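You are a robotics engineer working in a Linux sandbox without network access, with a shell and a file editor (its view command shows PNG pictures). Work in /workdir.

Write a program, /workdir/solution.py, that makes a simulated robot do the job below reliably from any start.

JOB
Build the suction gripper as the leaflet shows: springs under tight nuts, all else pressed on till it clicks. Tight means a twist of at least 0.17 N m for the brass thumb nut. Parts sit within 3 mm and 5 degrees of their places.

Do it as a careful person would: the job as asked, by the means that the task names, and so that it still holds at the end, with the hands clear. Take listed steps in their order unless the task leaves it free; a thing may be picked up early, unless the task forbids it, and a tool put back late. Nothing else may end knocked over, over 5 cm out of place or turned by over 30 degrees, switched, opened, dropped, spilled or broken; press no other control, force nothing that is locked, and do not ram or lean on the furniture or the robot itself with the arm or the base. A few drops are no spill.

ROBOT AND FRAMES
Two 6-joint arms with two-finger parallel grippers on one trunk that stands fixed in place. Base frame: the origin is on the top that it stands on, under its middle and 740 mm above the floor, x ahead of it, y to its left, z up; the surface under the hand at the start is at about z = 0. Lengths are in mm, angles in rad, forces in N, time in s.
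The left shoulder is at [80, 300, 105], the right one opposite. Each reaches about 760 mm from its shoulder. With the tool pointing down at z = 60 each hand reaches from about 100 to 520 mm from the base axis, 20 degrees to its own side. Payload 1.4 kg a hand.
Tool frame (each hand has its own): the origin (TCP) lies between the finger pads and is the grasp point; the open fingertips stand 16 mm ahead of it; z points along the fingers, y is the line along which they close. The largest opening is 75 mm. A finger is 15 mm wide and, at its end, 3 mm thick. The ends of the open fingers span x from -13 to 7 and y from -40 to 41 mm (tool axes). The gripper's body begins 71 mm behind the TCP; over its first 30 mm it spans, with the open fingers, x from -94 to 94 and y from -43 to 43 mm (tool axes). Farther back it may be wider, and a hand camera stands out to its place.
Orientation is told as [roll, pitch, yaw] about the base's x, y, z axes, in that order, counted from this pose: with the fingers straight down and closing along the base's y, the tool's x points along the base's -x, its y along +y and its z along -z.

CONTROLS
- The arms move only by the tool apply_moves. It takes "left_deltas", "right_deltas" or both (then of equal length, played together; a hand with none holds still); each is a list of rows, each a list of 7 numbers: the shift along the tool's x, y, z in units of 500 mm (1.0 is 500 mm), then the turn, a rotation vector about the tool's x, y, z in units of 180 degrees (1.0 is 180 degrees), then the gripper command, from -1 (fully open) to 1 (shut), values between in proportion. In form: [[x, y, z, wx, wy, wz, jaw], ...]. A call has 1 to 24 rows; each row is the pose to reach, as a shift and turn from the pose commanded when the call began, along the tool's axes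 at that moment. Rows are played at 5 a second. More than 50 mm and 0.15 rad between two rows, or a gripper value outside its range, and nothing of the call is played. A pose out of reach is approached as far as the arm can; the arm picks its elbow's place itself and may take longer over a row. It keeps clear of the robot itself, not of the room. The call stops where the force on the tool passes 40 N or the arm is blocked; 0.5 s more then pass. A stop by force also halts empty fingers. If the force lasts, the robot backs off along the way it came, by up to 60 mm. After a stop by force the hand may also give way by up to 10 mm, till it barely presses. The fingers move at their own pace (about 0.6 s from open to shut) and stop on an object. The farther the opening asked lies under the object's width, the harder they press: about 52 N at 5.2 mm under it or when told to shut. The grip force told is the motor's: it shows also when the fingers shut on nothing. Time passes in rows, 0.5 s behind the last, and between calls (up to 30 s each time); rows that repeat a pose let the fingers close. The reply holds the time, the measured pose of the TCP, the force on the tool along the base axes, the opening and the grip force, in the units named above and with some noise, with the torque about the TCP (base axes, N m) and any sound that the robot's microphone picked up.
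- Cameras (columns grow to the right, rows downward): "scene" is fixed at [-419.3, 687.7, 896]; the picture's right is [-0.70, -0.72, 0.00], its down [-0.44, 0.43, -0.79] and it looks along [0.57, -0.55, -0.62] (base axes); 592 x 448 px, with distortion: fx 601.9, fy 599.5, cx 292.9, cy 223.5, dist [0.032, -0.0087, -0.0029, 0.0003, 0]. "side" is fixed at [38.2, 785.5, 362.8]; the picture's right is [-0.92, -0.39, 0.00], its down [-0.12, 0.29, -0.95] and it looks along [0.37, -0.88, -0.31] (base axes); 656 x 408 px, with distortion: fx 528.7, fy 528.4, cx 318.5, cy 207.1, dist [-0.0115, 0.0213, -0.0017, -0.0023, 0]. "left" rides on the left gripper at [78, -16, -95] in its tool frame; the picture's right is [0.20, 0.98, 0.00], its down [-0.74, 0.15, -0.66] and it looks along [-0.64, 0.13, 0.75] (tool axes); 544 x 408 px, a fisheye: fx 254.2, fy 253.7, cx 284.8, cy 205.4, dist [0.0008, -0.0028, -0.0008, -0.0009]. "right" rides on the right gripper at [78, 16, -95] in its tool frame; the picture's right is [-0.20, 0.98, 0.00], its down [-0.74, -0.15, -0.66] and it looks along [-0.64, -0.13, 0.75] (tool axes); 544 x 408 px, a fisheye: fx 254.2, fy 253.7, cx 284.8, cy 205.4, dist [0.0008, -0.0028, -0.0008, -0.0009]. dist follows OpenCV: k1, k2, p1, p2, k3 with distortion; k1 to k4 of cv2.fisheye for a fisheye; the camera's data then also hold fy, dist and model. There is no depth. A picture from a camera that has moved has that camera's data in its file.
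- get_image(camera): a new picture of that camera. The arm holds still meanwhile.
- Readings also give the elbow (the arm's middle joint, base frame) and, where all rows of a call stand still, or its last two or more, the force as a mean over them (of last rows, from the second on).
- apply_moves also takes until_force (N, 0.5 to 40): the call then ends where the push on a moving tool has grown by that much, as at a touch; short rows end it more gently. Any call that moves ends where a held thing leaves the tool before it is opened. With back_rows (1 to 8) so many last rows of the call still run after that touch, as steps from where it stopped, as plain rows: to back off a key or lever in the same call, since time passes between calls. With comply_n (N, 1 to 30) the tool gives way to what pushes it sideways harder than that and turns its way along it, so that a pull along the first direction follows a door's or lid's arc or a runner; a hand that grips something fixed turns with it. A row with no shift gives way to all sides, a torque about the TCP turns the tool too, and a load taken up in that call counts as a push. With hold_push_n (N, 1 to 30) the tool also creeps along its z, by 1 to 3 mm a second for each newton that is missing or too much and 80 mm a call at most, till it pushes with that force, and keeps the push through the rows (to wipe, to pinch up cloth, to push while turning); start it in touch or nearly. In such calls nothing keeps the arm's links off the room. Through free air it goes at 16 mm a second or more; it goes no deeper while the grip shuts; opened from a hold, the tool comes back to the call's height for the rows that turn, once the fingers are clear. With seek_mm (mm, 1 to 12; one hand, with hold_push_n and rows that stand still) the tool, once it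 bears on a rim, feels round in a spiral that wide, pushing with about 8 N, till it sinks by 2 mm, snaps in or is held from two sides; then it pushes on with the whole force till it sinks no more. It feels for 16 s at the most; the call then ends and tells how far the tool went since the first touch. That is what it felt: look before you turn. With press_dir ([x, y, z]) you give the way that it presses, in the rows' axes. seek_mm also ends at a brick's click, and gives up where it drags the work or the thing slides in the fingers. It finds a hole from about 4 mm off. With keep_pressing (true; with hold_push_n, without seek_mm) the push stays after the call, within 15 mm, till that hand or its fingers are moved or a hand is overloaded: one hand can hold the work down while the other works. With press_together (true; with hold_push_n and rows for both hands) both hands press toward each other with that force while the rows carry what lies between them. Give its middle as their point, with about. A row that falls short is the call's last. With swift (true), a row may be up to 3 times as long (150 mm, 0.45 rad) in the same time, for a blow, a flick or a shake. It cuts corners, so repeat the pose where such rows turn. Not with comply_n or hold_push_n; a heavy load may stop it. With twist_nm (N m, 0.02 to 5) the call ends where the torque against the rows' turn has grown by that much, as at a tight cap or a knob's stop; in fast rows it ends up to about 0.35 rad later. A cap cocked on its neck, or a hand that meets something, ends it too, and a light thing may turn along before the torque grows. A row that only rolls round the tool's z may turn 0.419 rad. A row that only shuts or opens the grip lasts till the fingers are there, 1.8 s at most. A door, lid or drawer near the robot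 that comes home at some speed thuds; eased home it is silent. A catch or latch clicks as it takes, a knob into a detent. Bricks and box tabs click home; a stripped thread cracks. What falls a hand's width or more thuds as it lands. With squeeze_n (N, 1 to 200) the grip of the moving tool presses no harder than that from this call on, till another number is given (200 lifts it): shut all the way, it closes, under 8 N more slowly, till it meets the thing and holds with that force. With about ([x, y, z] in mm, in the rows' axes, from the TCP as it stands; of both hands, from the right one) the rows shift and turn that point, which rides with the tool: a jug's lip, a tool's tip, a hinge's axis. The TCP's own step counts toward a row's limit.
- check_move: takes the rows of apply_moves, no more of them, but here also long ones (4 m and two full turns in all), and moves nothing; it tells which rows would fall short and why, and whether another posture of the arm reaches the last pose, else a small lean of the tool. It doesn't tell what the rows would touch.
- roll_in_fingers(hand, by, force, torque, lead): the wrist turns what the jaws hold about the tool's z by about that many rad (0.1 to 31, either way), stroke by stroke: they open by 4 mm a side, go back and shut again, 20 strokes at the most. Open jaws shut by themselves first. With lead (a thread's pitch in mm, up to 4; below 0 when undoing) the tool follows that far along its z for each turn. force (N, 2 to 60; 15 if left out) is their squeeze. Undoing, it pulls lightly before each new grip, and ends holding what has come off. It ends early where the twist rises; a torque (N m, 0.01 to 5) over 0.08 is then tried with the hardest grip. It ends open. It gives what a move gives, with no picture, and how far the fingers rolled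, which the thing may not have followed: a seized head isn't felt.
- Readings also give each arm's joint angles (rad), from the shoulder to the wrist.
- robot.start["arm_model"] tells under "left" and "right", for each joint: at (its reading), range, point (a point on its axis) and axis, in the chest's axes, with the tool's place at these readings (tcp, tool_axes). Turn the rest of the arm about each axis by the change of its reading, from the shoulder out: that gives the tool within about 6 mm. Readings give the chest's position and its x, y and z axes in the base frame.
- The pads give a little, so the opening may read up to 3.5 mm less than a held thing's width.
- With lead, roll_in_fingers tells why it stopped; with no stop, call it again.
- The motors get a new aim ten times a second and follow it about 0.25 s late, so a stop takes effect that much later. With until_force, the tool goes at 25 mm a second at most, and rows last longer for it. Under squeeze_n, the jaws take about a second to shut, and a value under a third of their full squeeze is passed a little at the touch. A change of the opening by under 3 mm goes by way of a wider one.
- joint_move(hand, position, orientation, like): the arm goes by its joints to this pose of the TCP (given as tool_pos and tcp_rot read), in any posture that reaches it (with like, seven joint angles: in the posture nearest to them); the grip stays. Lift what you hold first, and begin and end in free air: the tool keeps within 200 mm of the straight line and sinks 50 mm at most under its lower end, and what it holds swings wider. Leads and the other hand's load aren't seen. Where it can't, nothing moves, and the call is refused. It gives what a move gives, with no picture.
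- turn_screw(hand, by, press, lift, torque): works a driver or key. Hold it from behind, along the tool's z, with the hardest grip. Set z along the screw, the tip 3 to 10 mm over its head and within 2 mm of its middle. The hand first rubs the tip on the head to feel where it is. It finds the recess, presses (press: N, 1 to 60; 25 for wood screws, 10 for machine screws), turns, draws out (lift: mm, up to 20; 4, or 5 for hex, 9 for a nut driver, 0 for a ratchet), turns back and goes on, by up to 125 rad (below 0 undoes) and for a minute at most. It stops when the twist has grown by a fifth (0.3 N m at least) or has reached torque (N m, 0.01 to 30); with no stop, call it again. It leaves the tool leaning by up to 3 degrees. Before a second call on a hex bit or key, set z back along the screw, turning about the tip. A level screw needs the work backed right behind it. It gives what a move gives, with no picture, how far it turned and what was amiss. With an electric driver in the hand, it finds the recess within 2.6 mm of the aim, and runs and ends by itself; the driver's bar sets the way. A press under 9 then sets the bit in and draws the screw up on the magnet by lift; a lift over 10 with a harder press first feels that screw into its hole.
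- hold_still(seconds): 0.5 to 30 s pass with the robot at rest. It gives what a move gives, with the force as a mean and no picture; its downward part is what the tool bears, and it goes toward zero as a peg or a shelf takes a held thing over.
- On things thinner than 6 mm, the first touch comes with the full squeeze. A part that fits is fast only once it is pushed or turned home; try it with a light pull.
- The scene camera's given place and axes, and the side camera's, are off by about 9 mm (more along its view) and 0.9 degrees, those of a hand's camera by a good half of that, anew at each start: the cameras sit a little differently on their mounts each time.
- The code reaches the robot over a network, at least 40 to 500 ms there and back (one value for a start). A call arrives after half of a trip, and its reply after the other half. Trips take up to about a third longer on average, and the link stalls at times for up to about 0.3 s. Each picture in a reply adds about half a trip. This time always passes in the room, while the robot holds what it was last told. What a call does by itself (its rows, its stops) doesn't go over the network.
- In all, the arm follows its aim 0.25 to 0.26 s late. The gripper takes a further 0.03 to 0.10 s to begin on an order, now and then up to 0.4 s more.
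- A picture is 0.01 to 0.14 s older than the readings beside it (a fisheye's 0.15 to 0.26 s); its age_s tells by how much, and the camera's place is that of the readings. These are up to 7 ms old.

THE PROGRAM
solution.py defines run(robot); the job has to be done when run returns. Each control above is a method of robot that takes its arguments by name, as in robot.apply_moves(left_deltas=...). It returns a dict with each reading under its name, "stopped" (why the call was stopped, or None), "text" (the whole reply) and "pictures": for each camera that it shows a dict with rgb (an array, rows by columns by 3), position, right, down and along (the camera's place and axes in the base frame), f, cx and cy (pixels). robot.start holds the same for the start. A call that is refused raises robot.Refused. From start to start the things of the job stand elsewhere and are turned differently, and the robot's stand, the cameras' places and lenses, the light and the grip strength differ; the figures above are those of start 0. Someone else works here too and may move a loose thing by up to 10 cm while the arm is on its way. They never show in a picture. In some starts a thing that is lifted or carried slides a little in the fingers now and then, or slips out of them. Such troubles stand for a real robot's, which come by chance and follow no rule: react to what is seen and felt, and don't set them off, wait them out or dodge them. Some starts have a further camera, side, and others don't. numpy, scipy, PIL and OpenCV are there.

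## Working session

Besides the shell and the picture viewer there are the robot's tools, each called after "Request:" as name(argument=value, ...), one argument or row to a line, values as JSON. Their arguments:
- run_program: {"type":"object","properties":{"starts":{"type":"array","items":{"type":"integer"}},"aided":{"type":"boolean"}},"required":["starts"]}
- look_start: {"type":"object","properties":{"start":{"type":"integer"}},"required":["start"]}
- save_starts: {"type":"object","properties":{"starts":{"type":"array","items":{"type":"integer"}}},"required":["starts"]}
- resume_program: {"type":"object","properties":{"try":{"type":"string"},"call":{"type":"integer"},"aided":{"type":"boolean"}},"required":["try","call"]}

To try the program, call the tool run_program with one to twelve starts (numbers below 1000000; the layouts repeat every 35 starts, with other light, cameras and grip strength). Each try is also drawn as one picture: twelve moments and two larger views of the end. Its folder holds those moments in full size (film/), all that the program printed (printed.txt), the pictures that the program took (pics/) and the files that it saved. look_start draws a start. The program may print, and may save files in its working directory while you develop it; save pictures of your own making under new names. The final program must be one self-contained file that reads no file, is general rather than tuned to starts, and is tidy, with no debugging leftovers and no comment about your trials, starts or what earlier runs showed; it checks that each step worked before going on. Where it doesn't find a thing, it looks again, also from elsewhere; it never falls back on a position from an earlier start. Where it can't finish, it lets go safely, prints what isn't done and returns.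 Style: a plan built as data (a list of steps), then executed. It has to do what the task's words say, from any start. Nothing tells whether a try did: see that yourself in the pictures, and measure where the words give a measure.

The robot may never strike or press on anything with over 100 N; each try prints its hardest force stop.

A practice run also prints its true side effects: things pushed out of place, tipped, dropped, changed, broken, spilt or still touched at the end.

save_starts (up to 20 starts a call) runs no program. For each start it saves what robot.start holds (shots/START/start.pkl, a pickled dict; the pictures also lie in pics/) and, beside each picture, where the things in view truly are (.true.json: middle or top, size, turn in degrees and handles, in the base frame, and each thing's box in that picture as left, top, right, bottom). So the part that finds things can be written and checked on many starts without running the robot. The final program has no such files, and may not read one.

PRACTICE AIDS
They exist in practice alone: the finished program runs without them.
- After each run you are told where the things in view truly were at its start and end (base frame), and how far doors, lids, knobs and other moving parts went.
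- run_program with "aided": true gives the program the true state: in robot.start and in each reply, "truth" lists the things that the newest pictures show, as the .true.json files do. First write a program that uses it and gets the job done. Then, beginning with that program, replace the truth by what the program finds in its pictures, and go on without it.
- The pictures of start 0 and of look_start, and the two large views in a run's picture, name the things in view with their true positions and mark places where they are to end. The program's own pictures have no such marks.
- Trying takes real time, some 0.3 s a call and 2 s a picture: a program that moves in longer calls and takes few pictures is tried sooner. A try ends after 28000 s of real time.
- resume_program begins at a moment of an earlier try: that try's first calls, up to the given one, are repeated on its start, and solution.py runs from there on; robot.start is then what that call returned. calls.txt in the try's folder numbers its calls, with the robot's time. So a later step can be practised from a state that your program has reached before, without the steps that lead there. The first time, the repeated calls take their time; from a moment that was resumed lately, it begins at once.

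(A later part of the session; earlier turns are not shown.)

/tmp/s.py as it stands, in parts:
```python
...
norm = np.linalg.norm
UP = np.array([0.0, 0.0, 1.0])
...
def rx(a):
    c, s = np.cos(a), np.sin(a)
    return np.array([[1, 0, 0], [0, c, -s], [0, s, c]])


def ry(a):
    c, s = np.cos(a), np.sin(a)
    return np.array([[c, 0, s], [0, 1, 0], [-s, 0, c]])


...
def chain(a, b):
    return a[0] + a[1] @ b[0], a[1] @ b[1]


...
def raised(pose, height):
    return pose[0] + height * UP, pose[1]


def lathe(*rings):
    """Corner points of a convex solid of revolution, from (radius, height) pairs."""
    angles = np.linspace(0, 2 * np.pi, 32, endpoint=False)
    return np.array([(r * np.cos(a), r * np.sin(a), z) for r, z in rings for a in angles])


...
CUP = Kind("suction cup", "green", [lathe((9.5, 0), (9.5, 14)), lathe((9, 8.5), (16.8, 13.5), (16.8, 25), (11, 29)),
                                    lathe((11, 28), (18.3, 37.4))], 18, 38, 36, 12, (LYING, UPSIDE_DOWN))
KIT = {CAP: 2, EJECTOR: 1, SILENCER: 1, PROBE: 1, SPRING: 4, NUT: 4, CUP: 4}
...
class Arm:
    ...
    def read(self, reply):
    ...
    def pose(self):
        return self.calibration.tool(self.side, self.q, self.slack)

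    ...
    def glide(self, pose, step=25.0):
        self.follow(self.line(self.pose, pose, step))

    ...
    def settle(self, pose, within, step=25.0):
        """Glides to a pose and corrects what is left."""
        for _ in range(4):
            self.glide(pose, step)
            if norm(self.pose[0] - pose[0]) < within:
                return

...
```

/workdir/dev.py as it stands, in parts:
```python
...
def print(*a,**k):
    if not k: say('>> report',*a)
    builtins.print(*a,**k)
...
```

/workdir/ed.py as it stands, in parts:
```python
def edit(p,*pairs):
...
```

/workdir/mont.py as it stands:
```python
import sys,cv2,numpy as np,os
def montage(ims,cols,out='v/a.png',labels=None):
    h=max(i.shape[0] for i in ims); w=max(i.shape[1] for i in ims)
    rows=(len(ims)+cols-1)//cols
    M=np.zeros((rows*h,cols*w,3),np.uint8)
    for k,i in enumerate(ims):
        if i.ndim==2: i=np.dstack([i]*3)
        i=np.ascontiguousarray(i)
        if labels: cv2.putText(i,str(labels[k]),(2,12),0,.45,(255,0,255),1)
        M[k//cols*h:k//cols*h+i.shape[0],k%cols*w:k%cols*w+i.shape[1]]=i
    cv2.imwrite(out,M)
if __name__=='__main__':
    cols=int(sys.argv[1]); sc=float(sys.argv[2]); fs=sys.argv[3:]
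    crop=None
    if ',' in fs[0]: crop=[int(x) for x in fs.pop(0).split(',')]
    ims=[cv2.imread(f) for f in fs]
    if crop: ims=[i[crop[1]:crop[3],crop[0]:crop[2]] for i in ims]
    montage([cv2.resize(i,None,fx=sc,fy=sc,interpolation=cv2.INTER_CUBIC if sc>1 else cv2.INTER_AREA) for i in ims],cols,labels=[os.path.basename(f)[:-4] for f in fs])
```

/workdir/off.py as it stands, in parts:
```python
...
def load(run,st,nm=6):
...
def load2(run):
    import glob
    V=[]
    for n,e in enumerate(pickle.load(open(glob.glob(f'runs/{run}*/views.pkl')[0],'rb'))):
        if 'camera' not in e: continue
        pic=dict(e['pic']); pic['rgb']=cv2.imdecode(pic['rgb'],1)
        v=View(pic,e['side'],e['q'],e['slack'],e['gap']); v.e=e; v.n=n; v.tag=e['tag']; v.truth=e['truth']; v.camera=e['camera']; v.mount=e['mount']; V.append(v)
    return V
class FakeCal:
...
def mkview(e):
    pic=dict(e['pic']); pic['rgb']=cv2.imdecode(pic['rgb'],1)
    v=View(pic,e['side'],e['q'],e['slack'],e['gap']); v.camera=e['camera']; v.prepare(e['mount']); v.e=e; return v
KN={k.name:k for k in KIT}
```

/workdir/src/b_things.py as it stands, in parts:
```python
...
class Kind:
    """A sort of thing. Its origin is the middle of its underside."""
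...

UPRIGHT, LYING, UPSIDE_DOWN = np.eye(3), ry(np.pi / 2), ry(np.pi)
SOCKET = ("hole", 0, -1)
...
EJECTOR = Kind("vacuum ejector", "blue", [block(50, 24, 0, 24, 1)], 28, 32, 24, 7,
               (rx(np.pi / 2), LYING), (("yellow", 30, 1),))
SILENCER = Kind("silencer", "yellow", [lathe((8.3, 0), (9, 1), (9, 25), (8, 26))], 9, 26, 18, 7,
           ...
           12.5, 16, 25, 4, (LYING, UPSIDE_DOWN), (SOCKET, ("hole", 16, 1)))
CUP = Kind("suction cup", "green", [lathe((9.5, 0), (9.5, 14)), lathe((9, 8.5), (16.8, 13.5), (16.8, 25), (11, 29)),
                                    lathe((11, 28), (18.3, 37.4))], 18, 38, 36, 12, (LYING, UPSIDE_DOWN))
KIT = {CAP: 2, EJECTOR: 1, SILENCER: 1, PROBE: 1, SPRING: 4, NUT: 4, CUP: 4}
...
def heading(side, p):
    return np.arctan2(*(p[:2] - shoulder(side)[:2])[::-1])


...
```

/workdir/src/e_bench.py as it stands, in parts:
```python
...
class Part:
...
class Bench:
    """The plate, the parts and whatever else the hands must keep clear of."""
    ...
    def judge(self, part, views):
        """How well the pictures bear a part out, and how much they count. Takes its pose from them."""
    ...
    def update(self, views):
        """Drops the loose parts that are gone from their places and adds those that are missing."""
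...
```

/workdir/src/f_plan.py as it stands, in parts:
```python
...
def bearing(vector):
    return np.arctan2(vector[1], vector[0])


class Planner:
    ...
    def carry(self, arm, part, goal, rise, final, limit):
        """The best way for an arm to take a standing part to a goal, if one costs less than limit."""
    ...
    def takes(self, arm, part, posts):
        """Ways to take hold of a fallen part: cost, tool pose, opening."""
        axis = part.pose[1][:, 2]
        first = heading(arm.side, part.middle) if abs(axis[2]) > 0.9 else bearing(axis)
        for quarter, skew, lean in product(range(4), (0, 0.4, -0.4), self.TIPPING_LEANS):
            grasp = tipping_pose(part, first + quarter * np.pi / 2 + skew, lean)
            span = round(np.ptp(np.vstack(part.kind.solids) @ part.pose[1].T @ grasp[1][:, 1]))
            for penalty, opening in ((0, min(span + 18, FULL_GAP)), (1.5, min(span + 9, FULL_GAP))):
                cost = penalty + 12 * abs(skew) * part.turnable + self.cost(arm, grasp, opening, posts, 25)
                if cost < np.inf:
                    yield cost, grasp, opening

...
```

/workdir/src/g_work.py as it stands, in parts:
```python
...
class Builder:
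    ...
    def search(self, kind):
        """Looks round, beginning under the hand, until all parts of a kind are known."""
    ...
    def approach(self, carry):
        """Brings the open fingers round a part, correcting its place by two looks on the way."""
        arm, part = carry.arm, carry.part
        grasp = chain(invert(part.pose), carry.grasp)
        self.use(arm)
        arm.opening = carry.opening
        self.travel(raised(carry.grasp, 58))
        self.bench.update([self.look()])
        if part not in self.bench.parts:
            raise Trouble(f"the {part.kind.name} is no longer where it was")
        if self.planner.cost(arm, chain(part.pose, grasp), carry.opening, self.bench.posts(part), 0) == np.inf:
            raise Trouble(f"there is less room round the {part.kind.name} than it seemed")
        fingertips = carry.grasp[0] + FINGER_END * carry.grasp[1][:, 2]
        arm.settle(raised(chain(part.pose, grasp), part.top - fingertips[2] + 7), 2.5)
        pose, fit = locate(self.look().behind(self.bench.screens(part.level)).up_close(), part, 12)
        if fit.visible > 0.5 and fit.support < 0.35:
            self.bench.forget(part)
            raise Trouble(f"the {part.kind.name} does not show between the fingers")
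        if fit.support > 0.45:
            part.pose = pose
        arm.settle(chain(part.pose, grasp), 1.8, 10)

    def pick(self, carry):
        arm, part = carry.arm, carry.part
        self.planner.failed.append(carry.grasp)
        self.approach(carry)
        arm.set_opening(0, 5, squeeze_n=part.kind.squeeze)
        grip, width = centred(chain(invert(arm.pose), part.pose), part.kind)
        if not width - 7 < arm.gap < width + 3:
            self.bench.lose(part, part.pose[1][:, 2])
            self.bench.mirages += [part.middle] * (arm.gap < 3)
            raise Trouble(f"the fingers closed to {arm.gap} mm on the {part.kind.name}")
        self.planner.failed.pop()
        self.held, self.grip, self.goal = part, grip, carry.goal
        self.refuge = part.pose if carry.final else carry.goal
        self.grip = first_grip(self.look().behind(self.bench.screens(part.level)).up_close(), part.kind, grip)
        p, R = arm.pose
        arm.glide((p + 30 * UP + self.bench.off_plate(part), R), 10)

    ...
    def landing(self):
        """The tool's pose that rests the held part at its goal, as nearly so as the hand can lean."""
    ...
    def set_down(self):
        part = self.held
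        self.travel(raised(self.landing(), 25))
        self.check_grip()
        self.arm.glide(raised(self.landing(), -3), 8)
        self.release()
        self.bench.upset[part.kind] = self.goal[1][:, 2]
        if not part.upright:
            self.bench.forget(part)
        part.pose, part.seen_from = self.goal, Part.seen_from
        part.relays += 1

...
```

```bash
cd /workdir && grep -n "stopped" runs/028_start13/out.txt | cut -c1-200; n=$(grep -n "stopped" runs/028_start13/out.txt | head -1 | cut -d: -f1); sed -n "$((n-18)),$((n+3))p" runs/028_start13/out.txt | cut -c1-210;  n=$(grep -n "stopped" runs/028_start13/out.txt | tail -1 | cut -d: -f1); sed -n "$((n-16)),$((n+1))p" runs/028_start13/out.txt | cut -c1-210
```

```text
215:>> report Trying again, as the left arm was stopped: a pose was out of reach.
381:   before regain l 608.2 p [182.8  47.2  17.9] lag [ -3  24  22 -58  23  21] F [-1.2  2.1  3.9] M [0.03, -0.07, 0.01] gap 33.3 0.1 stopped in row 3 (left hand): the force on the tool passed its li
383:>> report Trying again, as the left arm was stopped: stopped in row 3 (left hand): the force on the tool passed its limit at 40 N (the readings are from after the stop); the commanded pose is now 
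689:   before regain r 1144.3 p [ 319.7 -134.3   96.2] lag [ -21   57  -59  216  151 1333] F [-1.7  1.3 -3.6] M [-0.02, 0.08, -0.21] gap 23.5 31.1 stopped in row 12 (right hand): the torque grew by th
775:   before regain r 1325.8 p [ 238.7 -134.6   94.3] lag [ -27   52  -55  255  181 1582] F [ 0.1  2.3 -5.3] M [-0.11, 0.02, -0.11] gap 24.0 32.0 stopped in row 10 (right hand): the torque grew by th
790:   before regain r 1346.2 p [ 243.7 -135.3   94.8] lag [ -54   20  -17   24  420 3450] F [ 0.7 -0.2  0.9] M [-0.11, 0.11, -0.2] gap 23.8 27.7 stopped in row 5 (right hand): the torque grew by the 
802:   before regain r 1365.7 p [ 243.3 -135.8   94.5] lag [ -56   37  -35   99  412 3119] F [-0.9  1.5  3.8] M [0.0, 0.01, -0.12] gap 24.3 28.9 stopped in row 6 (right hand): the torque grew by the a
814:   before regain r 1384.7 p [ 243.4 -135.4   94.4] lag [ -54   22  -20   32  420 3419] F [ 0.3 -0.4  0.3] M [-0.19, 0.18, -0.22] gap 23.6 28.3 stopped in row 6 (right hand): the torque grew by the
928:   before regain l 1616.2 p [332.2  47.   96.1] lag [   16    61   -58   207   -99 -1088] F [ 1.4  1.3 -0.3] M [-0.05, -0.09, -0.29] gap 23.9 29.4 stopped in row 12 (left hand): the torque grew by
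952:   before regain l 1644.9 p [414.7 253.1  49.9] lag [  0 -28 -21  26   0   2] F [-0.8 -0.7 -0.1] M [0.01, -0.02, -0.02] gap 0.2 0.0 stopped in row 5 (left hand): the held thing left the tool; the 
954:>> report Trying again, as the left arm was stopped: stopped in row 5 (left hand): the held thing left the tool; the commanded pose is now the measured one.
1068:   before regain l 1885.3 p [242.1  46.9  93.8] lag [   18    54   -52   223  -138 -1302] F [ 1.7  0.3 -0.3] M [0.01, -0.02, -0.36] gap 24.1 30.5 stopped in row 12 (left hand): the torque grew by
grip blanking cap [-2.15  0.15 20.58] tilt 0.3 true-est [0.66 0.35 0.12] tilt 0 yaw 151.0
   follow6 r 320.1 p [235.  -51.8  78.5] lag [ -1  22  12 -19  18  11] F [0.  0.3 0.8] M [-0.02, 0.05, -0.01] gap 17.2 31.6  
   push15 r 323.9 p [235.9 -52.6  71.4] lag [ -1  16  19 -19  -5   2] F [ 0.6 -0.2  2.2] M [0.02, 0.01, -0.01] gap 17.2 31.5  
push (3, 9, 2.2) from [-0.89  0.54  8.25] off [-0.03 -0.69  1.06]
   push5 r 325.7 p [235.4 -52.2  69.8] lag [ -1  41  53 -58  -8  -1] F [-0.3  0.3 16.1] M [0.12, -0.01, -0.01] gap 17.2 31.7  ['heard: snap']
push (9, 15) from [-0.03 -0.69  1.06] off [-0.59 -0.21 -0.5 ]
   releas1 r 326.7 p [235.3 -52.2  69.8] lag [ 0  1  1 -1  0  0] F [-0.4  0.5  0.7] M [0.1, 0.06, -0.01] gap 17.2 31.2  
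   set_op2 r 328.0 p [235.3 -52.2  69.8] lag [ 0  1  1 -1  0  0] F [ 0.2 -0.3 -0.1] M [-0.01, -0.01, 0.03] gap 32.1 0.1  
   follow7 r 330.2 p [236.6 -51.9 144.7] lag [ -4  17 -17  22   0 -11] F [-0.6 -1.7 -1.4] M [0.04, -0.01, 0.02] gap 32.1 0.0  
DONE blanking cap at (-50, 0) on the plate {'thud': 1, 'snap': 1}
>> fetch blanking cap at (50, 0) on the plate 219s cpu 15
carry left blanking cap [ 121.56 -212.93   -0.  ] cost 2.0 lean 0.40 38 [338.23 -49.28  50.  ] True
>> pick 220s cpu 15
   follow17 r 336.1 p [ 250.4 -461.   174.9] lag [ -9  12 -16 -24  10  10] F [-1.3  0.6 -1.6] M [0.04, 0.0, -0.01] gap 32.1 0.1  
   before regain l 180.2 p [249.4 463.5 173. ] lag [  2  18 -27  31   6 -13] F [-0.6 -1.3 -1.5] M [0.03, -0.03, 0.02] gap 74.6 0.1  
   regain l 337.1 p [250.6 465.5 174.9] lag [  0 -10  20  -9  -1   9] F [0.7 0.8 1.3] M [-0.01, -0.02, 0.0] gap 74.6 0.1  
   before regain l 346.2 p [ 126.8 -207.2  123.1] lag [  10  -56  214 -157  -11  -13] F [-0.9  2.5 -1.2] M [-0.02, -0.02, 0.06] gap 38.3 0.1  ['left hand out of reach, approached as far as the arm can: row 14 (
   regain l 347.2 p [ 126.8 -207.   123.5] lag [ 0  1 -1  0 -4 -2] F [-0.9  1.  -0.5] M [-0.02, 0.01, 0.04] gap 38.3 0.1  
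>> report Trying again, as the left arm was stopped: a pose was out of reach.
>> recover 226s cpu 15
   follow3 l 348.8 p [ 126.8 -209.4  143.9] lag [ 2 17 -4 24  1  1] F [-0.5  1.8  0. ] M [-0.05, -0.05, -0.02] gap 38.3 0.0  
>> fetch blanking cap at (50, 0) on the plate 227s cpu 15
   follow16 l 1822.9 p [248.6  39.   93.9] lag [  6  25 -13  29 -30 -23] F [1.2 3.5 0.1] M [-0.03, 0.0, 0.05] gap 24.1 30.2  ['stops so far: 1, the hardest at 40 N']
   follow14 l 1826.5 p [235.7  31.4  94.1] lag [ -6  16 -18  22   1  34] F [-0.8  1.8  0. ] M [-0.04, -0.01, -0.05] gap 45.3 0.1  ['stops so far: 1, the hardest at 40 N']
   follow16 l 1831.2 p [248.7  39.2  92.8] lag [  7  20 -11  27 -29 -22] F [ 2.1  0.1 -0.3] M [0.09, 0.07, 0.07] gap 24.1 29.7  ['stops so far: 1, the hardest at 40 N']
   follow14 l 1834.8 p [235.5  31.6  94.4] lag [ -5  20 -22  25   3  36] F [-0.4  2.1 -1. ] M [-0.03, -0.01, -0.03] gap 45.0 0.0  ['stops so far: 1, the hardest at 40 N']
   follow16 l 1838.8 p [249.1  39.   93.2] lag [  6  21 -11  29 -33 -23] F [1.5 2.1 0.2] M [-0.08, -0.01, 0.08] gap 23.9 29.9  ['stops so far: 1, the hardest at 40 N']
   follow14 l 1842.4 p [235.7  30.8  93.4] lag [ -7  16 -20  26   2  34] F [-0.3  0.7 -1. ] M [-0.05, -0.01, -0.01] gap 44.8 0.0  ['stops so far: 1, the hardest at 40 N']
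   follow16 l 1846.8 p [249.2  39.2  92.5] lag [  7  21 -14  31 -33 -18] F [ 1.1  2.5 -0.1] M [-0.02, 0.01, 0.03] gap 24.0 31.1  ['stops so far: 1, the hardest at 40 N']
   follow14 l 1850.4 p [236.1  30.8  94.4] lag [ -5  16 -17  24   3  37] F [-1.   1.8 -1.5] M [-0.02, 0.03, -0.02] gap 44.9 0.0  ['stops so far: 1, the hardest at 40 N']
   follow16 l 1854.4 p [248.6  39.1  93.1] lag [  5  25 -17  33 -32 -25] F [1.3 2.8 0.6] M [-0.02, 0.01, 0.07] gap 23.6 31.2  ['stops so far: 1, the hardest at 40 N']
   follow14 l 1857.9 p [235.9  30.8  93.9] lag [ -5  19 -22  29   4  36] F [-1.2  0.8 -0.7] M [0.01, -0.04, -0.04] gap 44.7 0.0  ['stops so far: 1, the hardest at 40 N']
   follow16 l 1862.7 p [249.1  39.4  92.7] lag [  7  18 -10  25 -32 -21] F [0.2 3.2 0. ] M [0.0, -0.03, 0.1] gap 23.8 30.7  ['stops so far: 1, the hardest at 40 N']
   follow14 l 1866.3 p [235.5  30.5  94.5] lag [ -8  16 -16  22   1  32] F [-1.8  2.4 -1.3] M [-0.05, -0.02, -0.05] gap 44.7 0.0  ['stops so far: 1, the hardest at 40 N']
   follow16 l 1871.1 p [249.2  39.2  93.3] lag [  6  20  -9  27 -33 -25] F [0.7 1.9 0.8] M [-0.04, -0.07, 0.04] gap 24.1 29.7  ['stops so far: 1, the hardest at 40 N']
   follow14 l 1874.7 p [235.8  30.9  94.4] lag [ -5  17 -18  24   4  35] F [-0.9  0.2 -0.1] M [-0.04, 0.01, -0.03] gap 45.2 0.0  ['stops so far: 1, the hardest at 40 N']
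   follow16 l 1878.7 p [249.   39.1  93.1] lag [  6  20 -10  27 -32 -23] F [1.2 3.6 0.5] M [0.05, 0.01, 0.1] gap 24.2 30.2  ['stops so far: 1, the hardest at 40 N']
   follow14 l 1882.3 p [236.6  30.6  94.1] lag [ -4  14 -16  25   3  38] F [ 0.   1.2 -0.3] M [-0.02, -0.03, -0.01] gap 45.1 0.0  ['stops so far: 1, the hardest at 40 N']
   before regain l 1885.3 p [242.1  46.9  93.8] lag [   18    54   -52   223  -138 -1302] F [ 1.7  0.3 -0.3] M [0.01, -0.02, -0.36] gap 24.1 30.5 stopped in row 12 (left hand): the torque grew by the amount ask
   regain l 1886.4 p [241.5  47.6  93.9] lag [  1   0  -1   0 -10 -47] F [-1.7 -0.3  1.8] M [-0.03, -0.08, 0.22] gap 23.6 28.8  ['stops so far: 1, the hardest at 40 N']
```

```bash
cd /workdir && sed -n "370,384p" runs/028_start13/out.txt | cut -c1-200; grep -m1 "^plate" runs/028_start13/out.txt; grep -m1 "out of reach" runs/028_start13/out.txt | cut -c130-500; cat > t33.py <<'E'
from off import *
import re
n=[int(l.split()[1]) for l in open('runs/028_start13/out.txt').read().split('\n')[370:381] if l.startswith('look')]
V=[v for v in load2('028_start13') if v.n in n[-2:]]
montage([v.rgb[...,::-1] for v in V],2,labels=[str(v.n) for v in V])
for t in V[-1].truth: print(t['name'],t['centre'])
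E
timeout 100 python3 t33.py
```

```text
   follow16 l 595.4 p [147.2  50.1  84.1] lag [  2  17  11 -21   1  11] F [-0.1  0.   1.1] M [0.04, -0.01, -0.05] gap 74.5 0.0  
look 83 pictures 0 [-0.    0.01  0.  ]
found spring [186.  37.   8.] axis [0.35 0.93 0.  ] True true-est [ 0.49  0.61 -0.2 ] tilt 90 yaw -20.0
>> fetch spring at (45, -85) on the plate 379s cpu 24
carry left spring [181.09  24.56   8.2 ] cost 10.4 lean 0.70 34 [279.32 437.37   1.56] False
>> pick 379s cpu 24
   follow22 l 603.3 p [183.4  44.8  73. ] lag [ -2  14  14 -27   4  -3] F [0.7 1.1 0.4] M [0.01, 0.05, -0.05] gap 33.5 0.1  
look 84 approach 2 [ 0.6   1.3  -0.74]
   follow3 l 605.1 p [184.4  46.4  33.6] lag [ -1  16  10 -26 -18 -17] F [-0.9  0.1  1. ] M [0.08, 0.01, 0.03] gap 33.5 0.1  
   follow2 l 606.3 p [185.2  45.   34.1] lag [  0  -2 -18 -21 -17 -13] F [-0.2  1.  -0.8] M [0.02, -0.02, 0.02] gap 33.5 0.1  
look 85 approach 1 [-0.07 -0.64 -0.55]
   before regain l 608.2 p [182.8  47.2  17.9] lag [ -3  24  22 -58  23  21] F [-1.2  2.1  3.9] M [0.03, -0.07, 0.01] gap 33.3 0.1 stopped in row 3 (left hand): the force on the tool passed its limit 
   regain l 609.1 p [182.5  47.2  17.7] lag [-1  0  0 -1  0  1] F [-0.5  2.   1.7] M [0.04, -0.05, 0.05] gap 33.3 0.1  ['stops so far: 1, the hardest at 40 N']
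>> report Trying again, as the left arm was stopped: stopped in row 3 (left hand): the force on the tool passed its limit at 40 N (the readings are from after the stop); the commanded pose is now the 
>> recover 386s cpu 24
plate [289.02 -48.72  -0.  ] [290 -50]
ap 38.3 0.1  ['left hand out of reach, approached as far as the arm can: row 14 (row 14: the arm would meet the other arm; short by 32.0 mm and 0.035 rad)']
spring [418.0, -76.0, 13.0]
spring [325.0, 244.0, 13.0]
spring [188.0, 36.0, 8.0]
spring [197.0, 212.0, 13.0]
vacuum ejector [290.0, -26.0, 66.0]
silencer [290.0, -26.0, 87.0]
box probe [290.0, -88.0, 76.0]
blanking cap [240.0, -50.0, 59.0]
blanking cap [340.0, -50.0, 59.0]
brass thumb nut [449.0, 312.0, 8.0]
suction cup [354.0, -447.0, 19.0]
brass thumb nut [256.0, 155.0, 8.0]
suction cup [350.0, -214.0, 19.0]
brass thumb nut [429.0, 138.0, 8.0]
suction cup [467.0, -174.0, 19.0]
brass thumb nut [311.0, 315.0, 8.0]
```

View /workdir/v/a.png

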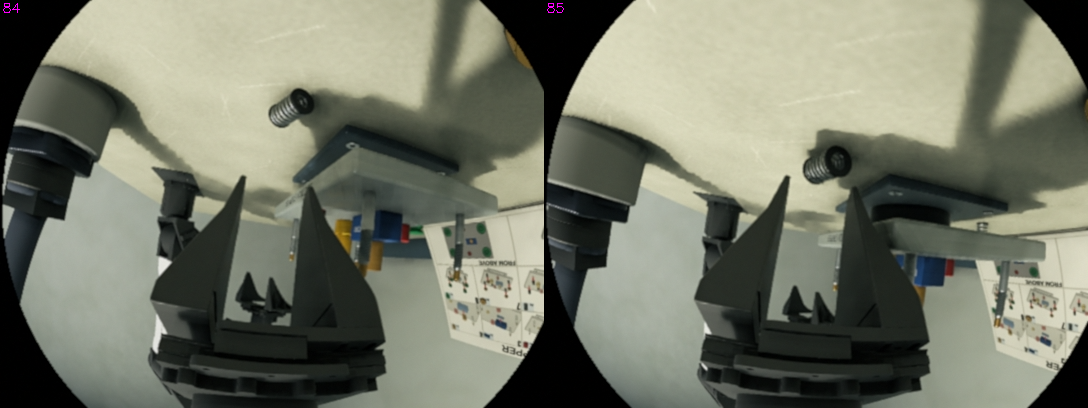

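```bash
cd /workdir && cat > e.py <<'E'
from ed import edit
edit('src/b_things.py','UPRIGHT, LYING, UPSIDE_DOWN = np.eye(3), ry(np.pi / 2), ry(np.pi)','UPRIGHT, LEANING, LYING, UPSIDE_DOWN = np.eye(3), ry(0.55), ry(np.pi / 2), ry(np.pi)',
 '(rx(np.pi / 2), LYING), (("yellow", 30, 1),))','(rx(np.pi / 2), LYING, ry(2.78)), (("yellow", 30, 1),))',
 '''CUP = Kind("suction cup", "green", [lathe((9.5, 0), (9.5, 14)), lathe((9, 8.5), (16.8, 13.5), (16.8, 25), (11, 29)),
                                    lathe((11, 28), (18.3, 37.4))], 18, 38, 36, 12, (LYING, UPSIDE_DOWN))''',
 '''CUP = Kind("suction cup", "green", [lathe((9.5, 0), (9.5, 14)), lathe((9, 8.5), (16.8, 13.5), (16.8, 25), (11, 29)),
                                    lathe((11, 28), (18.3, 37.4))], 18, 38, 36, 12, (LEANING, LYING, UPSIDE_DOWN))''')
edit('src/f_plan.py','''        axis = part.pose[1][:, 2]
        first = heading(arm.side, part.middle) if abs(axis[2]) > 0.9 else bearing(axis)
''','''        first = bearing(part.pose[1][:, 2]) if part.turnable else heading(arm.side, part.middle)
''')
edit('src/g_work.py','arm.settle(chain(part.pose, grasp), 1.8, 10)','arm.settle(chain(part.pose, grasp), 1.8, 6)',
 'if not width - 7 < arm.gap < width + 3:','if not width - 7 < arm.gap < width + (3 if carry.final else 11):',
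 'self.arm.glide(raised(self.landing(), -3), 8)','self.arm.glide(raised(self.landing(), -3), 6)')
E
python3 e.py; grep -n "found vacuum\|>> study\|closed to" runs/028_start15/out.txt | cut -c1-160 | head -30; n=$(grep -n "found vacuum" runs/028_start15/out.txt | head -1 | cut -d: -f1); sed -n "$((n-12)),$((n))p" runs/028_start15/out.txt | grep look; cat t21.py | head -30
```

```text
146:>> study 149s cpu 10
157:>> study 163s cpu 11
224:>> study 220s cpu 13
235:>> study 233s cpu 15
246:found vacuum ejector [274. 241.  12.] axis [0.93 0.38 0.  ] True true-est [-9.98 -4.2   4.  ] tilt 160 yaw -53.0
259:>> report Trying again, as the fingers closed to 54.1 mm on the vacuum ejector.
264:>> study 258s cpu 17
275:found vacuum ejector [270. 236.  12.] axis [0.82 0.57 0.  ] True true-est [-5.5  -0.76  4.  ] tilt 160 yaw -54.0
288:>> report Trying again, as the fingers closed to 53.7 mm on the vacuum ejector.
293:>> study 286s cpu 20
304:found vacuum ejector [270. 237.  12.] axis [0.82 0.57 0.  ] True true-est [-5.4  -1.28  4.  ] tilt 160 yaw -54.0
315:>> report Trying again, as the fingers closed to 53.7 mm on the vacuum ejector.
320:>> study 316s cpu 22
331:found vacuum ejector [270. 237.  12.] axis [0.81 0.58 0.  ] True true-est [-5.75 -1.5   4.  ] tilt 160 yaw -54.0
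340:>> study 336s cpu 25
351:found vacuum ejector [271. 236.  12.] axis [0.81 0.58 0.  ] True true-est [-6.29 -0.43  4.  ] tilt 160 yaw -54.0
362:>> study 357s cpu 27
373:found vacuum ejector [271. 236.  12.] axis [0.81 0.58 0.  ] True true-est [-6.17 -0.92  4.  ] tilt 160 yaw -54.0
382:>> study 378s cpu 29
393:found vacuum ejector [271. 236.  12.] axis [0.81 0.58 0.  ] True true-est [-6.66 -0.56  4.  ] tilt 160 yaw -54.0
406:>> report Trying again, as the fingers closed to 53.9 mm on the vacuum ejector.
411:>> study 405s cpu 31
422:found vacuum ejector [273. 233.  12.] axis [0.82 0.58 0.  ] True true-est [-5.66  1.32  4.  ] tilt 160 yaw -53.0
433:>> study 428s cpu 33
444:found vacuum ejector [273. 234.  12.] axis [0.81 0.59 0.  ] True true-est [-6.   -0.14  4.  ] tilt 160 yaw -53.0
467:>> study 466s cpu 36
478:found vacuum ejector [416. 359.  12.] axis [-0.98  0.2   0.  ] True true-est [-4.48 -1.46 -0.  ] tilt 90 yaw 80.0
502:>> study 503s cpu 40
513:found vacuum ejector [403. 358.  16.] axis [0. 0. 1.] True true-est [-3.82  0.06 -0.  ] tilt 0 yaw -163.0
600:>> study 594s cpu 45
look 58 pictures 6 [ 0.64 -0.86 -0.04]
look 59 pictures 0 [-0.  0.  0.]
look 60 pictures 0 [-0.  0.  0.]
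look 61 pictures 1 [ 0.03  0.04 -0.03]
look 62 pictures 0 [-0.  0.  0.]
look 63 pictures 0 [-0.  0.  0.]
from off import *
V=load2('026_start8')[:24]; b=Bench(FakeCal(V[-1].e['plate'])); ims=[];lab=[]
p=Part(PROBE,(np.array([457.,-697,0]),np.eye(3)))
for v in V:
    v.prepare(v.mount); far=norm(p.middle-v.camera[0])
    if v.shows(v.pixel(p.middle)) and far<560:
        pose,f=locate(v,p,6); q=Part(PROBE,pose); px,hw=v.blobs('yellow'); d=norm(px-v.pixel(p.middle),axis=1)
        print(v.n,round(far),f.support,f.visible,v.has_table_round(q),d.min(),hw[d.argmin()]/(254/far)/18)
        ims.append(crop(v,v.pixel(p.middle),v.outline(PROBE.solids,chain(invert(v.camera),pose),3)[1],60,3)); lab.append(str(v.n))
montage(ims,4,labels=lab)
v=V[13].behind(b.screens(0))
for s in b.sightings(v,0.):
    if norm(s.middle-p.middle)<60: print(s.kind.name,s.middle,b.judge(s,V))
print(b.may_hold(p.pose[0]))
px,hw=v.blobs('yellow'); i=norm(px-v.pixel(p.middle),axis=1).argmin(); m=v.ground(px[i],26); print(m,hw[i]/(254/norm(m-v.camera[0]))/18)
for r in(13,16,19):
    pose,f=locate(v,Part(PROBE,(m*(1,1,0),np.eye(3))),r); print(pose[0],f.support)
```

```bash
cd /workdir && cat > t34.py <<'E'
from off import *
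import glob,re
kinds=sys.argv[2:]
for run in sorted(glob.glob(f'runs/{sys.argv[1]}*')):
    L=open(run+'/out.txt').read().split('\n'); E=pickle.load(open(run+'/views.pkl','rb')); cur=[]; done=set()
    for l in L:
        if l.startswith('>> study'): cur=[]
        if l.startswith('look'): cur.append(int(l.split()[1]))
        if l.startswith('found') and any(k in l for k in kinds) and cur and cur[0] not in done:
            done.add(cur[0])
            kind=[k for k in KIT if k.name in l][0]; V=[mkview(E[n]) for n in cur]; b=Bench(FakeCal(V[-1].e['plate']))
            b.parts=[Part(KN[n],p,s) for n,p,s in V[0].e['parts']]; old=list(b.parts); b.upset[kind]=UP
            b.update(V)
            for p in b.parts:
                if p not in old and p.kind is kind:
                    t=min((t for t in V[-1].e['truth'] if t['name']==kind.name),key=lambda t:norm(t['centre']-p.middle),default=None)
                    if t: print(run[-2:],cur[0],kind.name,'est %.0f true %s'%(np.degrees(np.arccos(p.pose[1][2,2])),t['tilt']),(t['centre']-p.middle).round(),p.pose[1][:,2],'| was',re.search(r'axis (\[.*?\])',l)[1])
E
timeout 550 python3 t34.py 028 ejector cup; cat > t35.py <<'E'
from off import *
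E=pickle.load(open('runs/028_start12/views.pkl','rb'))
for a,z in((308,313),(313,320),(337,344)):
    V=[mkview(E[n]) for n in range(a,z)]; b=Bench(FakeCal(V[-1].e['plate']))
    b.parts=[Part(KN[n],p,s) for n,p,s in V[0].e['parts']]; old=list(b.parts); b.upset[CUP]=UP; b.update(V)
    print(a,[(p.middle,p.pose[1][:,2],b.judge(p,V)) for p in b.parts if p not in old])
E
timeout 100 python3 t35.py
```

```text
12 193 suction cup est 90 true 90 [ 1.  2. -0.] [-0.49 -0.87  0.  ] | was [-0.49 -0.87  0.  ]
12 202 suction cup est 0 true 0 [ 1.  1. -0.] [0. 0. 1.] | was [0. 0. 1.]
13 205 suction cup est 90 true 90 [ 4.  1. -0.] [ 0.46 -0.89  0.  ] | was [ 0.46 -0.89  0.  ]
13 212 suction cup est 90 true 90 [ 3.  1. -0.] [ 0.47 -0.88  0.  ] | was [ 0.47 -0.88  0.  ]
13 221 suction cup est 0 true 0 [ 4.  1. -0.] [0. 0. 1.] | was [0. 0. 1.]
14 71 vacuum ejector est 0 true 0 [2. 0. 0.] [0. 0. 1.] | was [0. 0. 1.]
14 191 suction cup est 90 true 90 [ 1.  1. -0.] [ 0.01 -1.    0.  ] | was [ 0.01 -1.    0.  ]
14 200 suction cup est 0 true 0 [ 0.  1. -0.] [0. 0. 1.] | was [0. 0. 1.]
14 213 suction cup est 90 true 90 [ 2.  0. -0.] [0.36 0.93 0.  ] | was [0.36 0.93 0.  ]
14 222 suction cup est 0 true 0 [ 2. -0. -0.] [0. 0. 1.] | was [0. 0. 1.]
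14 239 suction cup est 0 true 0 [-108.   37.   -0.] [0. 0. 1.] | was [0. 0. 1.]
14 260 suction cup est 180 true 4 [-91. 262.  95.] [ 0. -0. -1.] | was [ 0. -0. -1.]
14 269 suction cup est 90 true 4 [-63. 256.  95.] [-0.02 -1.    0.  ] | was [-0.02 -1.    0.  ]
14 278 suction cup est 0 true 4 [-46. 263.  94.] [0. 0. 1.] | was [0. 0. 1.]
15 59 vacuum ejector est 159 true 160 [ 1. -1.  0.] [-0.22  0.28 -0.94] | was [0.93 0.38 0.  ]
15 66 vacuum ejector est 159 true 160 [ 0. -1.  0.] [-0.21  0.29 -0.94] | was [0.82 0.57 0.  ]
15 73 vacuum ejector est 159 true 160 [ 2. -1.  0.] [-0.21  0.29 -0.94] | was [0.82 0.57 0.  ]
15 80 vacuum ejector est 159 true 160 [ 1. -1.  0.] [-0.21  0.28 -0.94] | was [0.81 0.58 0.  ]
15 86 vacuum ejector est 159 true 160 [ 1. -1.  0.] [-0.21  0.29 -0.94] | was [0.81 0.58 0.  ]
15 93 vacuum ejector est 159 true 160 [ 0. -2.  0.] [-0.21  0.28 -0.94] | was [0.81 0.58 0.  ]
15 99 vacuum ejector est 159 true 160 [-0. -1.  0.] [-0.21  0.29 -0.94] | was [0.81 0.58 0.  ]
15 106 vacuum ejector est 159 true 160 [-1. -1.  0.] [-0.21  0.29 -0.94] | was [0.82 0.58 0.  ]
15 113 vacuum ejector est 159 true 160 [-0. -0.  0.] [-0.21  0.29 -0.94] | was [0.81 0.59 0.  ]
15 122 vacuum ejector est 90 true 90 [-5. -1. -0.] [-0.98  0.2   0.  ] | was [-0.98  0.2   0.  ]
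15 131 vacuum ejector est 0 true 0 [-4.  1. -0.] [0. 0. 1.] | was [0. 0. 1.]
16 40 vacuum ejector est 90 true 90 [ 1. -1.  0.] [-0.99  0.14  0.  ] | was [-0.99  0.14  0.  ]
16 49 vacuum ejector est 90 true 90 [ 2. -1.  0.] [-0.93  0.37  0.  ] | was [-0.93  0.37  0.  ]
16 57 vacuum ejector est 0 true 0 [-1. -2. -0.] [0. 0. 1.] | was [0. 0. 1.]
16 200 suction cup est 0 true 0 [ 1.  1. -0.] [0. 0. 1.] | was [0. 0. 1.]
16 217 suction cup est 180 true 180 [2. 2. 1.] [ 0.  0. -1.] | was [ 0.  0. -1.]
16 226 suction cup est 90 true 90 [ 1.  4. -0.] [ 0.08 -1.    0.  ] | was [ 0.08 -1.    0.  ]
16 235 suction cup est 0 true 0 [ 1.  0. -0.] [0. 0. 1.] | was [0. 0. 1.]
16 245 suction cup est 0 true 1 [-212.   35.   94.] [0. 0. 1.] | was [0. 0. 1.]
17 185 suction cup est 90 true 90 [ 2. -0. -0.] [ 0.95 -0.32  0.  ] | was [ 0.95 -0.32  0.  ]
17 194 suction cup est 90 true 90 [ 3. -1. -0.] [0.59 0.81 0.  ] | was [0.59 0.81 0.  ]
17 202 suction cup est 90 true 90 [ 1. -1. -0.] [0.88 0.47 0.  ] | was [0.88 0.47 0.  ]
17 209 suction cup est 90 true 90 [ 2. -0. -0.] [0.85 0.53 0.  ] | was [0.85 0.53 0.  ]
17 217 suction cup est 90 true 90 [ 2. -0. -1.] [0.84 0.54 0.  ] | was [0.84 0.54 0.  ]
17 226 suction cup est 90 true 90 [ 3. -0. -0.] [-0.05 -1.    0.  ] | was [-0.05 -1.    0.  ]
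17 233 suction cup est 90 true 90 [ 2. -1. -1.] [-0.04 -1.    0.  ] | was [-0.04 -1.    0.  ]
17 242 suction cup est 0 true 0 [ 4.  0. -0.] [0. 0. 1.] | was [0. 0. 1.]
308 [(array([ 568.34, -231.41,   21.16]), array([0.51, 0.12, 0.85]), (np.float64(0.7232798195109725), np.float64(2.6799830321446763)))]
313 [(array([ 567.46, -230.75,   21.16]), array([0.5 , 0.15, 0.85]), (np.float64(0.674335743254674), np.float64(1.5502719291210187)))]
337 [(array([ 568.99, -231.28,   21.16]), array([0.51, 0.13, 0.85]), (np.float64(0.7647124683311898), np.float64(2.023962849242733)))]
```

```bash
cd /workdir && grep -n "suction\|INJECT" runs/028_start17/out.txt | grep -v "map\|>> fetch" | tail -36 | cut -c1-170
```

```text
1085:grip suction cup [ 0.47  0.4  29.4 ] tilt 0.1 true-est [-89.31  -1.32 -25.19] tilt 0 yaw 80.0
1094:DONE suction cup at (45, 85) on the plate {'thud': 4, 'snap': 7}
1096:carry right suction cup [ 537.34 -334.32    0.  ] cost 0.4 lean 0.20 56 [ 291.38 -184.71   94.  ] True
1108:>> put_on suction cup at (-45, -85) on the plate 1267s cpu 46
1111:grip suction cup [-0.32  0.1  29.52] tilt 0.1 true-est [ 0.96  0.58 -1.34] tilt 1 yaw 99.0
1128:DONE suction cup at (-45, -85) on the plate {'thud': 4, 'snap': 8}
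1130:carry right suction cup [494.64 -38.49   0.  ] cost 0.8 lean 0.30 56 [ 381.37 -184.94   94.  ] True
1140:>> put_on suction cup at (45, -85) on the plate 1303s cpu 46
1141:>> INJECT 8 20
1171:found suction cup [536.  19.  18.] axis [ 0.95 -0.32  0.  ] True true-est [-0.74 -0.59 -0.3 ] tilt 90 yaw -109.0
1173:carry left suction cup [517.71  25.44  18.3 ] cost 12.6 lean 0.70 55 [343.39 164.96  18.3 ] False
1193:grip suction cup [15.28 -0.82 -4.64] tilt 89.9 true-est [ 1.24  3.54 -2.06] tilt 90 yaw -37.0
1209:found suction cup [354. 187.  18.] axis [0.59 0.81 0.  ] True true-est [ 0.07 -0.72 -0.3 ] tilt 90 yaw -37.0
1211:carry left suction cup [343.06 171.59  18.3 ] cost 2.3 lean -0.68 55 [352.8  177.15   1.8 ] False
1242:found suction cup [379. 188.  18.] axis [0.88 0.47 0.  ] True true-est [-1.25 -0.6  -0.3 ] tilt 90 yaw -61.0
1244:carry left suction cup [361.91 178.69  18.3 ] cost 7.5 lean -0.68 60 [383.02 191.99   1.8 ] False
1252:>> report Trying again, as the fingers closed to 40.0 mm on the suction cup.
1268:found suction cup [375. 190.  18.] axis [0.85 0.53 0.  ] True true-est [-1.19 -0.38 -0.3 ] tilt 90 yaw -59.0
1270:carry left suction cup [359.33 180.47  18.3 ] cost 9.4 lean 0.55 60 [371.25 201.23   3.18] False
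1274:>> report Trying again, as there is less room round the suction cup than it seemed.
1278:carry left suction cup [356.62 178.98  18.3 ] cost 11.3 lean -0.68 60 [367.97 192.02   1.8 ] False
1287:>> report Trying again, as the fingers closed to 39.7 mm on the suction cup.
1303:found suction cup [373. 190.  18.] axis [0.84 0.54 0.  ] True true-est [-0.96 -0.13 -1.3 ] tilt 90 yaw -57.0
1305:carry left suction cup [357.16 179.85  18.3 ] cost 12.0 lean 0.70 55 [371.06 213.97  18.3 ] False
1319:grip suction cup [13.81 -0.87 -5.72] tilt 90.1 true-est [-0.2  -4.56 -2.01] tilt 90 yaw 178.0
1335:found suction cup [366. 191.  18.] axis [-0.05 -1.    0.  ] True true-est [-0.14 -0.08 -0.3 ] tilt 90 yaw 177.0
1337:carry left suction cup [367.15 210.04  18.3 ] cost 2.3 lean -0.68 55 [367.97 192.02   1.8 ] False
1351:>> report Trying again, as the fingers closed to 0.0 mm on the suction cup.
1367:found suction cup [386. 191.  18.] axis [-0.04 -1.    0.  ] True true-est [-0.87 -0.67 -1.3 ] tilt 90 yaw 177.0
1369:carry right suction cup [386.7  209.62  18.3 ] cost 3.1 lean 0.70 55 [ 429.39 -318.55    1.8 ] False
1386:grip suction cup [-12.55   1.07  21.03] tilt 11.2 true-est [-2.72 -0.2  -7.67] tilt 12 yaw 5.0
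1402:found suction cup [ 427. -318.   19.] axis [0. 0. 1.] True true-est [ 0.47  0.11 -0.  ] tilt 0 yaw 5.0
1404:carry right suction cup [ 426.64 -318.24    0.  ] cost 0.1 lean 0.20 56 [ 381.38 -185.03   94.  ] True
1414:>> put_on suction cup at (45, -85) on the plate 1608s cpu 65
1417:grip suction cup [-0.58  0.11 31.  ] tilt 0.3 true-est [ 0.93  0.03 -1.24] tilt 0 yaw 28.0
1429:DONE suction cup at (45, -85) on the plate {'thud': 5, 'snap': 9}
```

```bash
cd /workdir && sed -n "1211,1228p;1337,1351p" runs/028_start17/out.txt | cut -c1-190; cat > t33.py <<'E'
from off import *
import re
L=open('runs/028_start17/out.txt').read().split('\n')
n=[int(l.split()[1]) for l in L[1211:1226]+L[1337:1351]+L[1244:1252] if l.startswith('look')]
V=[v for v in load2('028_start17') if v.n in n]
montage([v.rgb[...,::-1][:300,70:470] for v in V],3,labels=[str(v.n) for v in V])
for t in V[-1].truth: print(t['name'],t['centre'])
E
timeout 100 python3 t33.py | grep -v "spring\|nut"
```

```text
carry left suction cup [343.06 171.59  18.3 ] cost 2.3 lean -0.68 55 [352.8  177.15   1.8 ] False
>> pick 1379s cpu 51
   follow19 l 2261.3 p [358.1 191.1  83.4] lag [  7  27 -30  -5  20   9] F [-2.6 -0.4  0.4] M [0.01, 0.04, 0.02] gap 55.1 0.1  
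look 199 approach 0 [ 0. -0.  0.]
   follow3 l 2263.6 p [355.3 191.1  56.2] lag [  9  20   9 -17  16 -12] F [-0.2 -0.2  0.1] M [0.0, 0.04, -0.02] gap 55.1 0.2  
look 200 approach 0 [ 0. -0.  0.]
   follow5 l 2266.3 p [355.7 190.8  27.8] lag [  6  24  10 -17   1  15] F [0.2 0.2 0.8] M [-0.04, 0.06, -0.01] gap 55.1 0.0  
   follow2 l 2267.8 p [359.2 190.8  28.6] lag [  1  22 -14   1  -1  -1] F [-2.5  0.3  0.5] M [-0.02, 0.03, 0.0] gap 55.1 0.1  
   follow2 l 2269.1 p [357.1 190.8  26.8] lag [ 1 19 17  0  0  0] F [ 0.4 -0.9  0.4] M [-0.02, 0.02, 0.03] gap 55.1 0.0  
   set_op5 l 2271.8 p [356.4 190.7  26.5] lag [ 1 19 14  1  1 -1] F [-1.1 -0.2  0. ] M [-0.01, 0.0, 0.01] gap 34.4 33.5  
look 201 pick 0 [ 0. -0.  0.]
   follow5 l 2274.5 p [356.8 190.6  52.4] lag [  0 -31 -21  25   0   0] F [ 0.2 -0.5 -0.3] M [0.0, -0.03, 0.03] gap 34.4 34.0  
>> set_down 1390s cpu 51
   before regain l 2277.3 p [356.5 190.9 177. ] lag [ 684 -192   25    0 1351  836] F [-0.7  0.4  0.2] M [-0.02, -0.04, -0.02] gap 1.1 0.1 stopped in row 9 (left hand): the held thing left t
   regain l 2278.4 p [356.6 190.8 177.2] lag [ 0  0  1 -1  0  0] F [0.1 0.  0. ] M [-0.01, 0.0, -0.01] gap 1.1 0.0  
>> report Trying again, as the left arm was stopped: stopped in row 9 (left hand): the held thing left the tool; the commanded pose is now the measured one.
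>> recover 1392s cpu 51
   releas1 l 2279.6 p [356.6 190.8 177.2] lag [0 0 0 0 0 0] F [-0.2 -0.4 -0.1] M [-0.02, -0.03, 0.01] gap 1.1 0.0  
carry left suction cup [367.15 210.04  18.3 ] cost 2.3 lean -0.68 55 [367.97 192.02   1.8 ] False
>> pick 1516s cpu 60
   follow37 l 2519.0 p [367.2 187.9  85.2] lag [ -3  23 -14  14 -18 -12] F [-1.4  1.8 -0.4] M [0.01, -0.06, 0.01] gap 55.2 0.2  
look 231 approach 0 [-0. -0. -0.]
   follow3 l 2521.4 p [375.7 182.7  67.9] lag [ -2  62  33  10 -17 -11] F [0.6 0.9 2.1] M [0.02, -0.01, -0.01] gap 55.2 0.0  ['the left forearm leant on something, up to 7 N']
   follow2 l 2522.7 p [375.7 183.2  67.3] lag [ 9 62 30 46  0  1] F [0.  0.7 0.8] M [-0.06, -0.06, 0.04] gap 55.2 0.0  ['the left forearm leant on something, up to 8 N']
   follow2 l 2524.1 p [375.7 183.2  67.3] lag [ 9 62 30 46  0  0] F [-0.5  1.8  1. ] M [-0.07, -0.06, 0.0] gap 55.2 0.0  ['the left forearm leant on something, up to 8 N']
   follow2 l 2525.4 p [375.8 183.3  67.2] lag [ 9 62 29 47  0  0] F [0.2 1.1 1.3] M [-0.03, -0.08, 0.02] gap 55.2 0.2  ['the left forearm leant on something, up to 8 N']
look 232 approach 0 [-0. -0. -0.]
   follow6 l 2528.4 p [383.3 176.7  53.8] lag [ 18 101  61   4 -14  11] F [0.3 1.  4.2] M [-0.02, 0.04, -0.02] gap 55.2 0.0  ['the left forearm leant on something, up to 16 N']
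   follow5 l 2530.4 p [384.1 176.   54.3] lag [ 18 100  67  38  -1   0] F [-0.1 -0.8  5. ] M [-0.06, 0.0, 0.01] gap 55.2 0.0  ['the left forearm leant on something, up to 15 N']
   follow5 l 2532.3 p [383.9 176.3  54.2] lag [ 18 101  64  37   0   0] F [ 0.8 -0.3  4.6] M [-0.06, -0.01, 0.04] gap 55.2 0.0  ['the left forearm leant on something, up to 15 N']
   follow5 l 2534.4 p [383.3 176.9  53.8] lag [ 18 102  60  38   0   1] F [0.5 0.  5.5] M [-0.09, 0.0, 0.03] gap 55.2 0.1  ['the left forearm leant on something, up to 14 N']
   set_op5 l 2538.0 p [384.1 176.9  53.3] lag [ 20 100  62  39   0   0] F [-0.2  0.3  2.7] M [-0.02, -0.06, -0.05] gap 0.0 8.2  ['the left forearm leant on something, up to 16 N']
>> report Trying again, as the fingers closed to 0.0 mm on the suction cup.
vacuum ejector [340.0, -76.0, 66.0]
silencer [340.0, -76.0, 87.0]
box probe [340.0, -138.0, 76.0]
blanking cap [390.0, -100.0, 59.0]
blanking cap [290.0, -100.0, 59.0]
suction cup [369.0, 191.0, 18.0]
suction cup [295.0, -185.0, 113.0]
suction cup [295.0, -15.0, 113.0]
```

View /workdir/v/a.png

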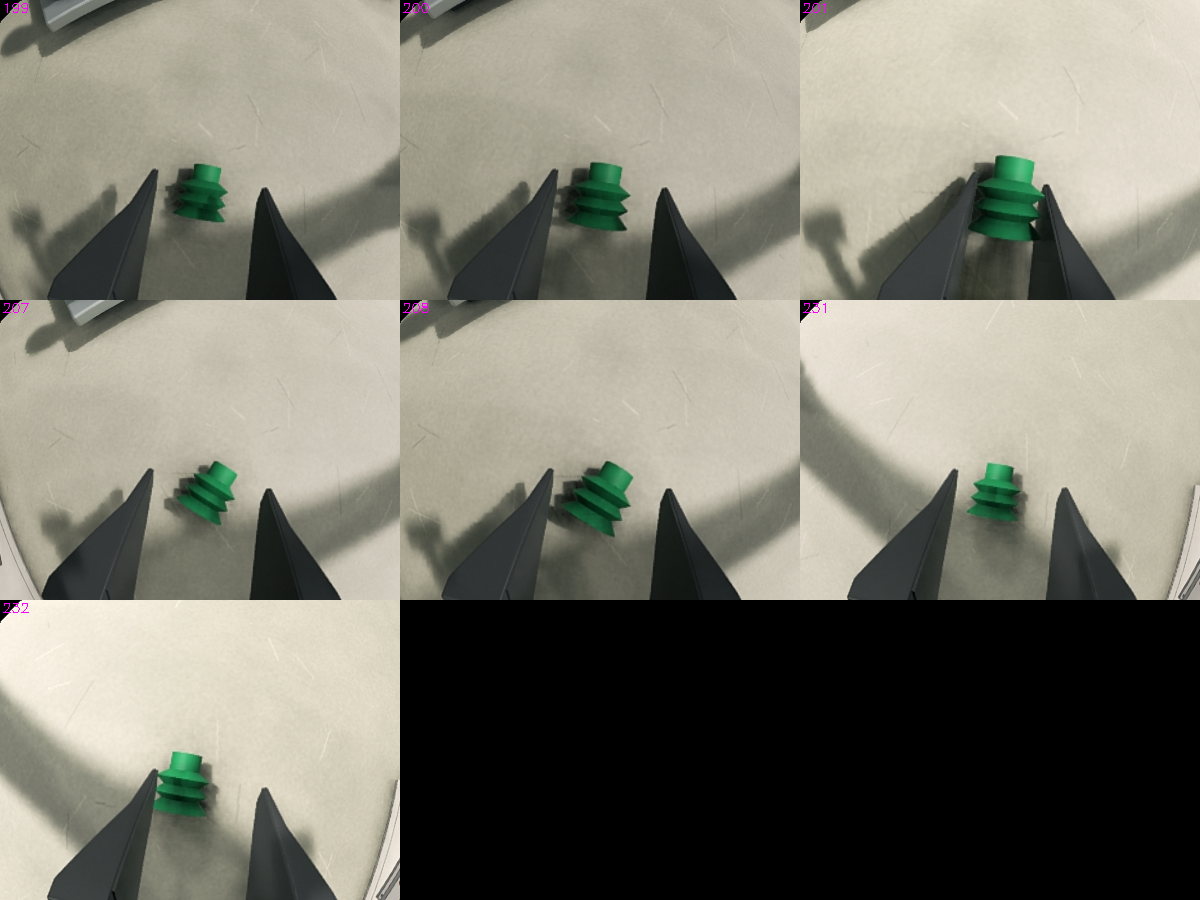

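```bash
cd /workdir && cat runs/02[5-8]*/out.txt | grep -o "\['.*'\]" | tr -d "[]" | sed "s/', '/\n/g" | tr -d "'" | sed 's/[0-9.]\+/N/g' | cut -c1-110 | sort | uniq -c | sort -rn | head -30; grep -c "leant" runs/02[4-8]*/out.txt | grep -v ":0"; cat runs/028_start17/printed.txt | tail -5 | cut -c1-300
```

```text
    791 stops so far: N, the hardest at N N
    212 stopped in row N (left hand): the torque grew by the amount asked; the commanded pose is now the measured one
    139 heard: snap
     74 stopped in row N (right hand): the torque grew by the amount asked; the commanded pose is now the measured one
     33 heard: thud
     14 stopped in row N (right hand): the held thing left the tool; the commanded pose is now the measured one
     11 the left forearm leant on something, up to N N
      8 stopped in row N (left hand): the held thing left the tool; the commanded pose is now the measured one
      2 t
      2 stopped in row N (left hand): the force on the tool passed its limit at N N (the readings are from after the s
      1 stopped in row N (right hand): the force on the tool passed its limit at N N (the readings are from after the 
      1 stopped (left hand): the held thing left the tool; the commanded pose is now the measured one
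      1 right hand out of reach, approached as far as the arm can: row N (row N: joint N at its end (N is at the shoul
      1 left hand out of reach, approached as far as the arm can: row N (row N: the arm would meet the other arm; shor
runs/028_start17/out.txt:11
Trying again, as the fingers closed to 40.0 mm on the suction cup.
Trying again, as there is less room round the suction cup than it seemed.
Trying again, as the fingers closed to 39.7 mm on the suction cup.
Trying again, as the fingers closed to 0.0 mm on the suction cup.
The gripper is built.
```

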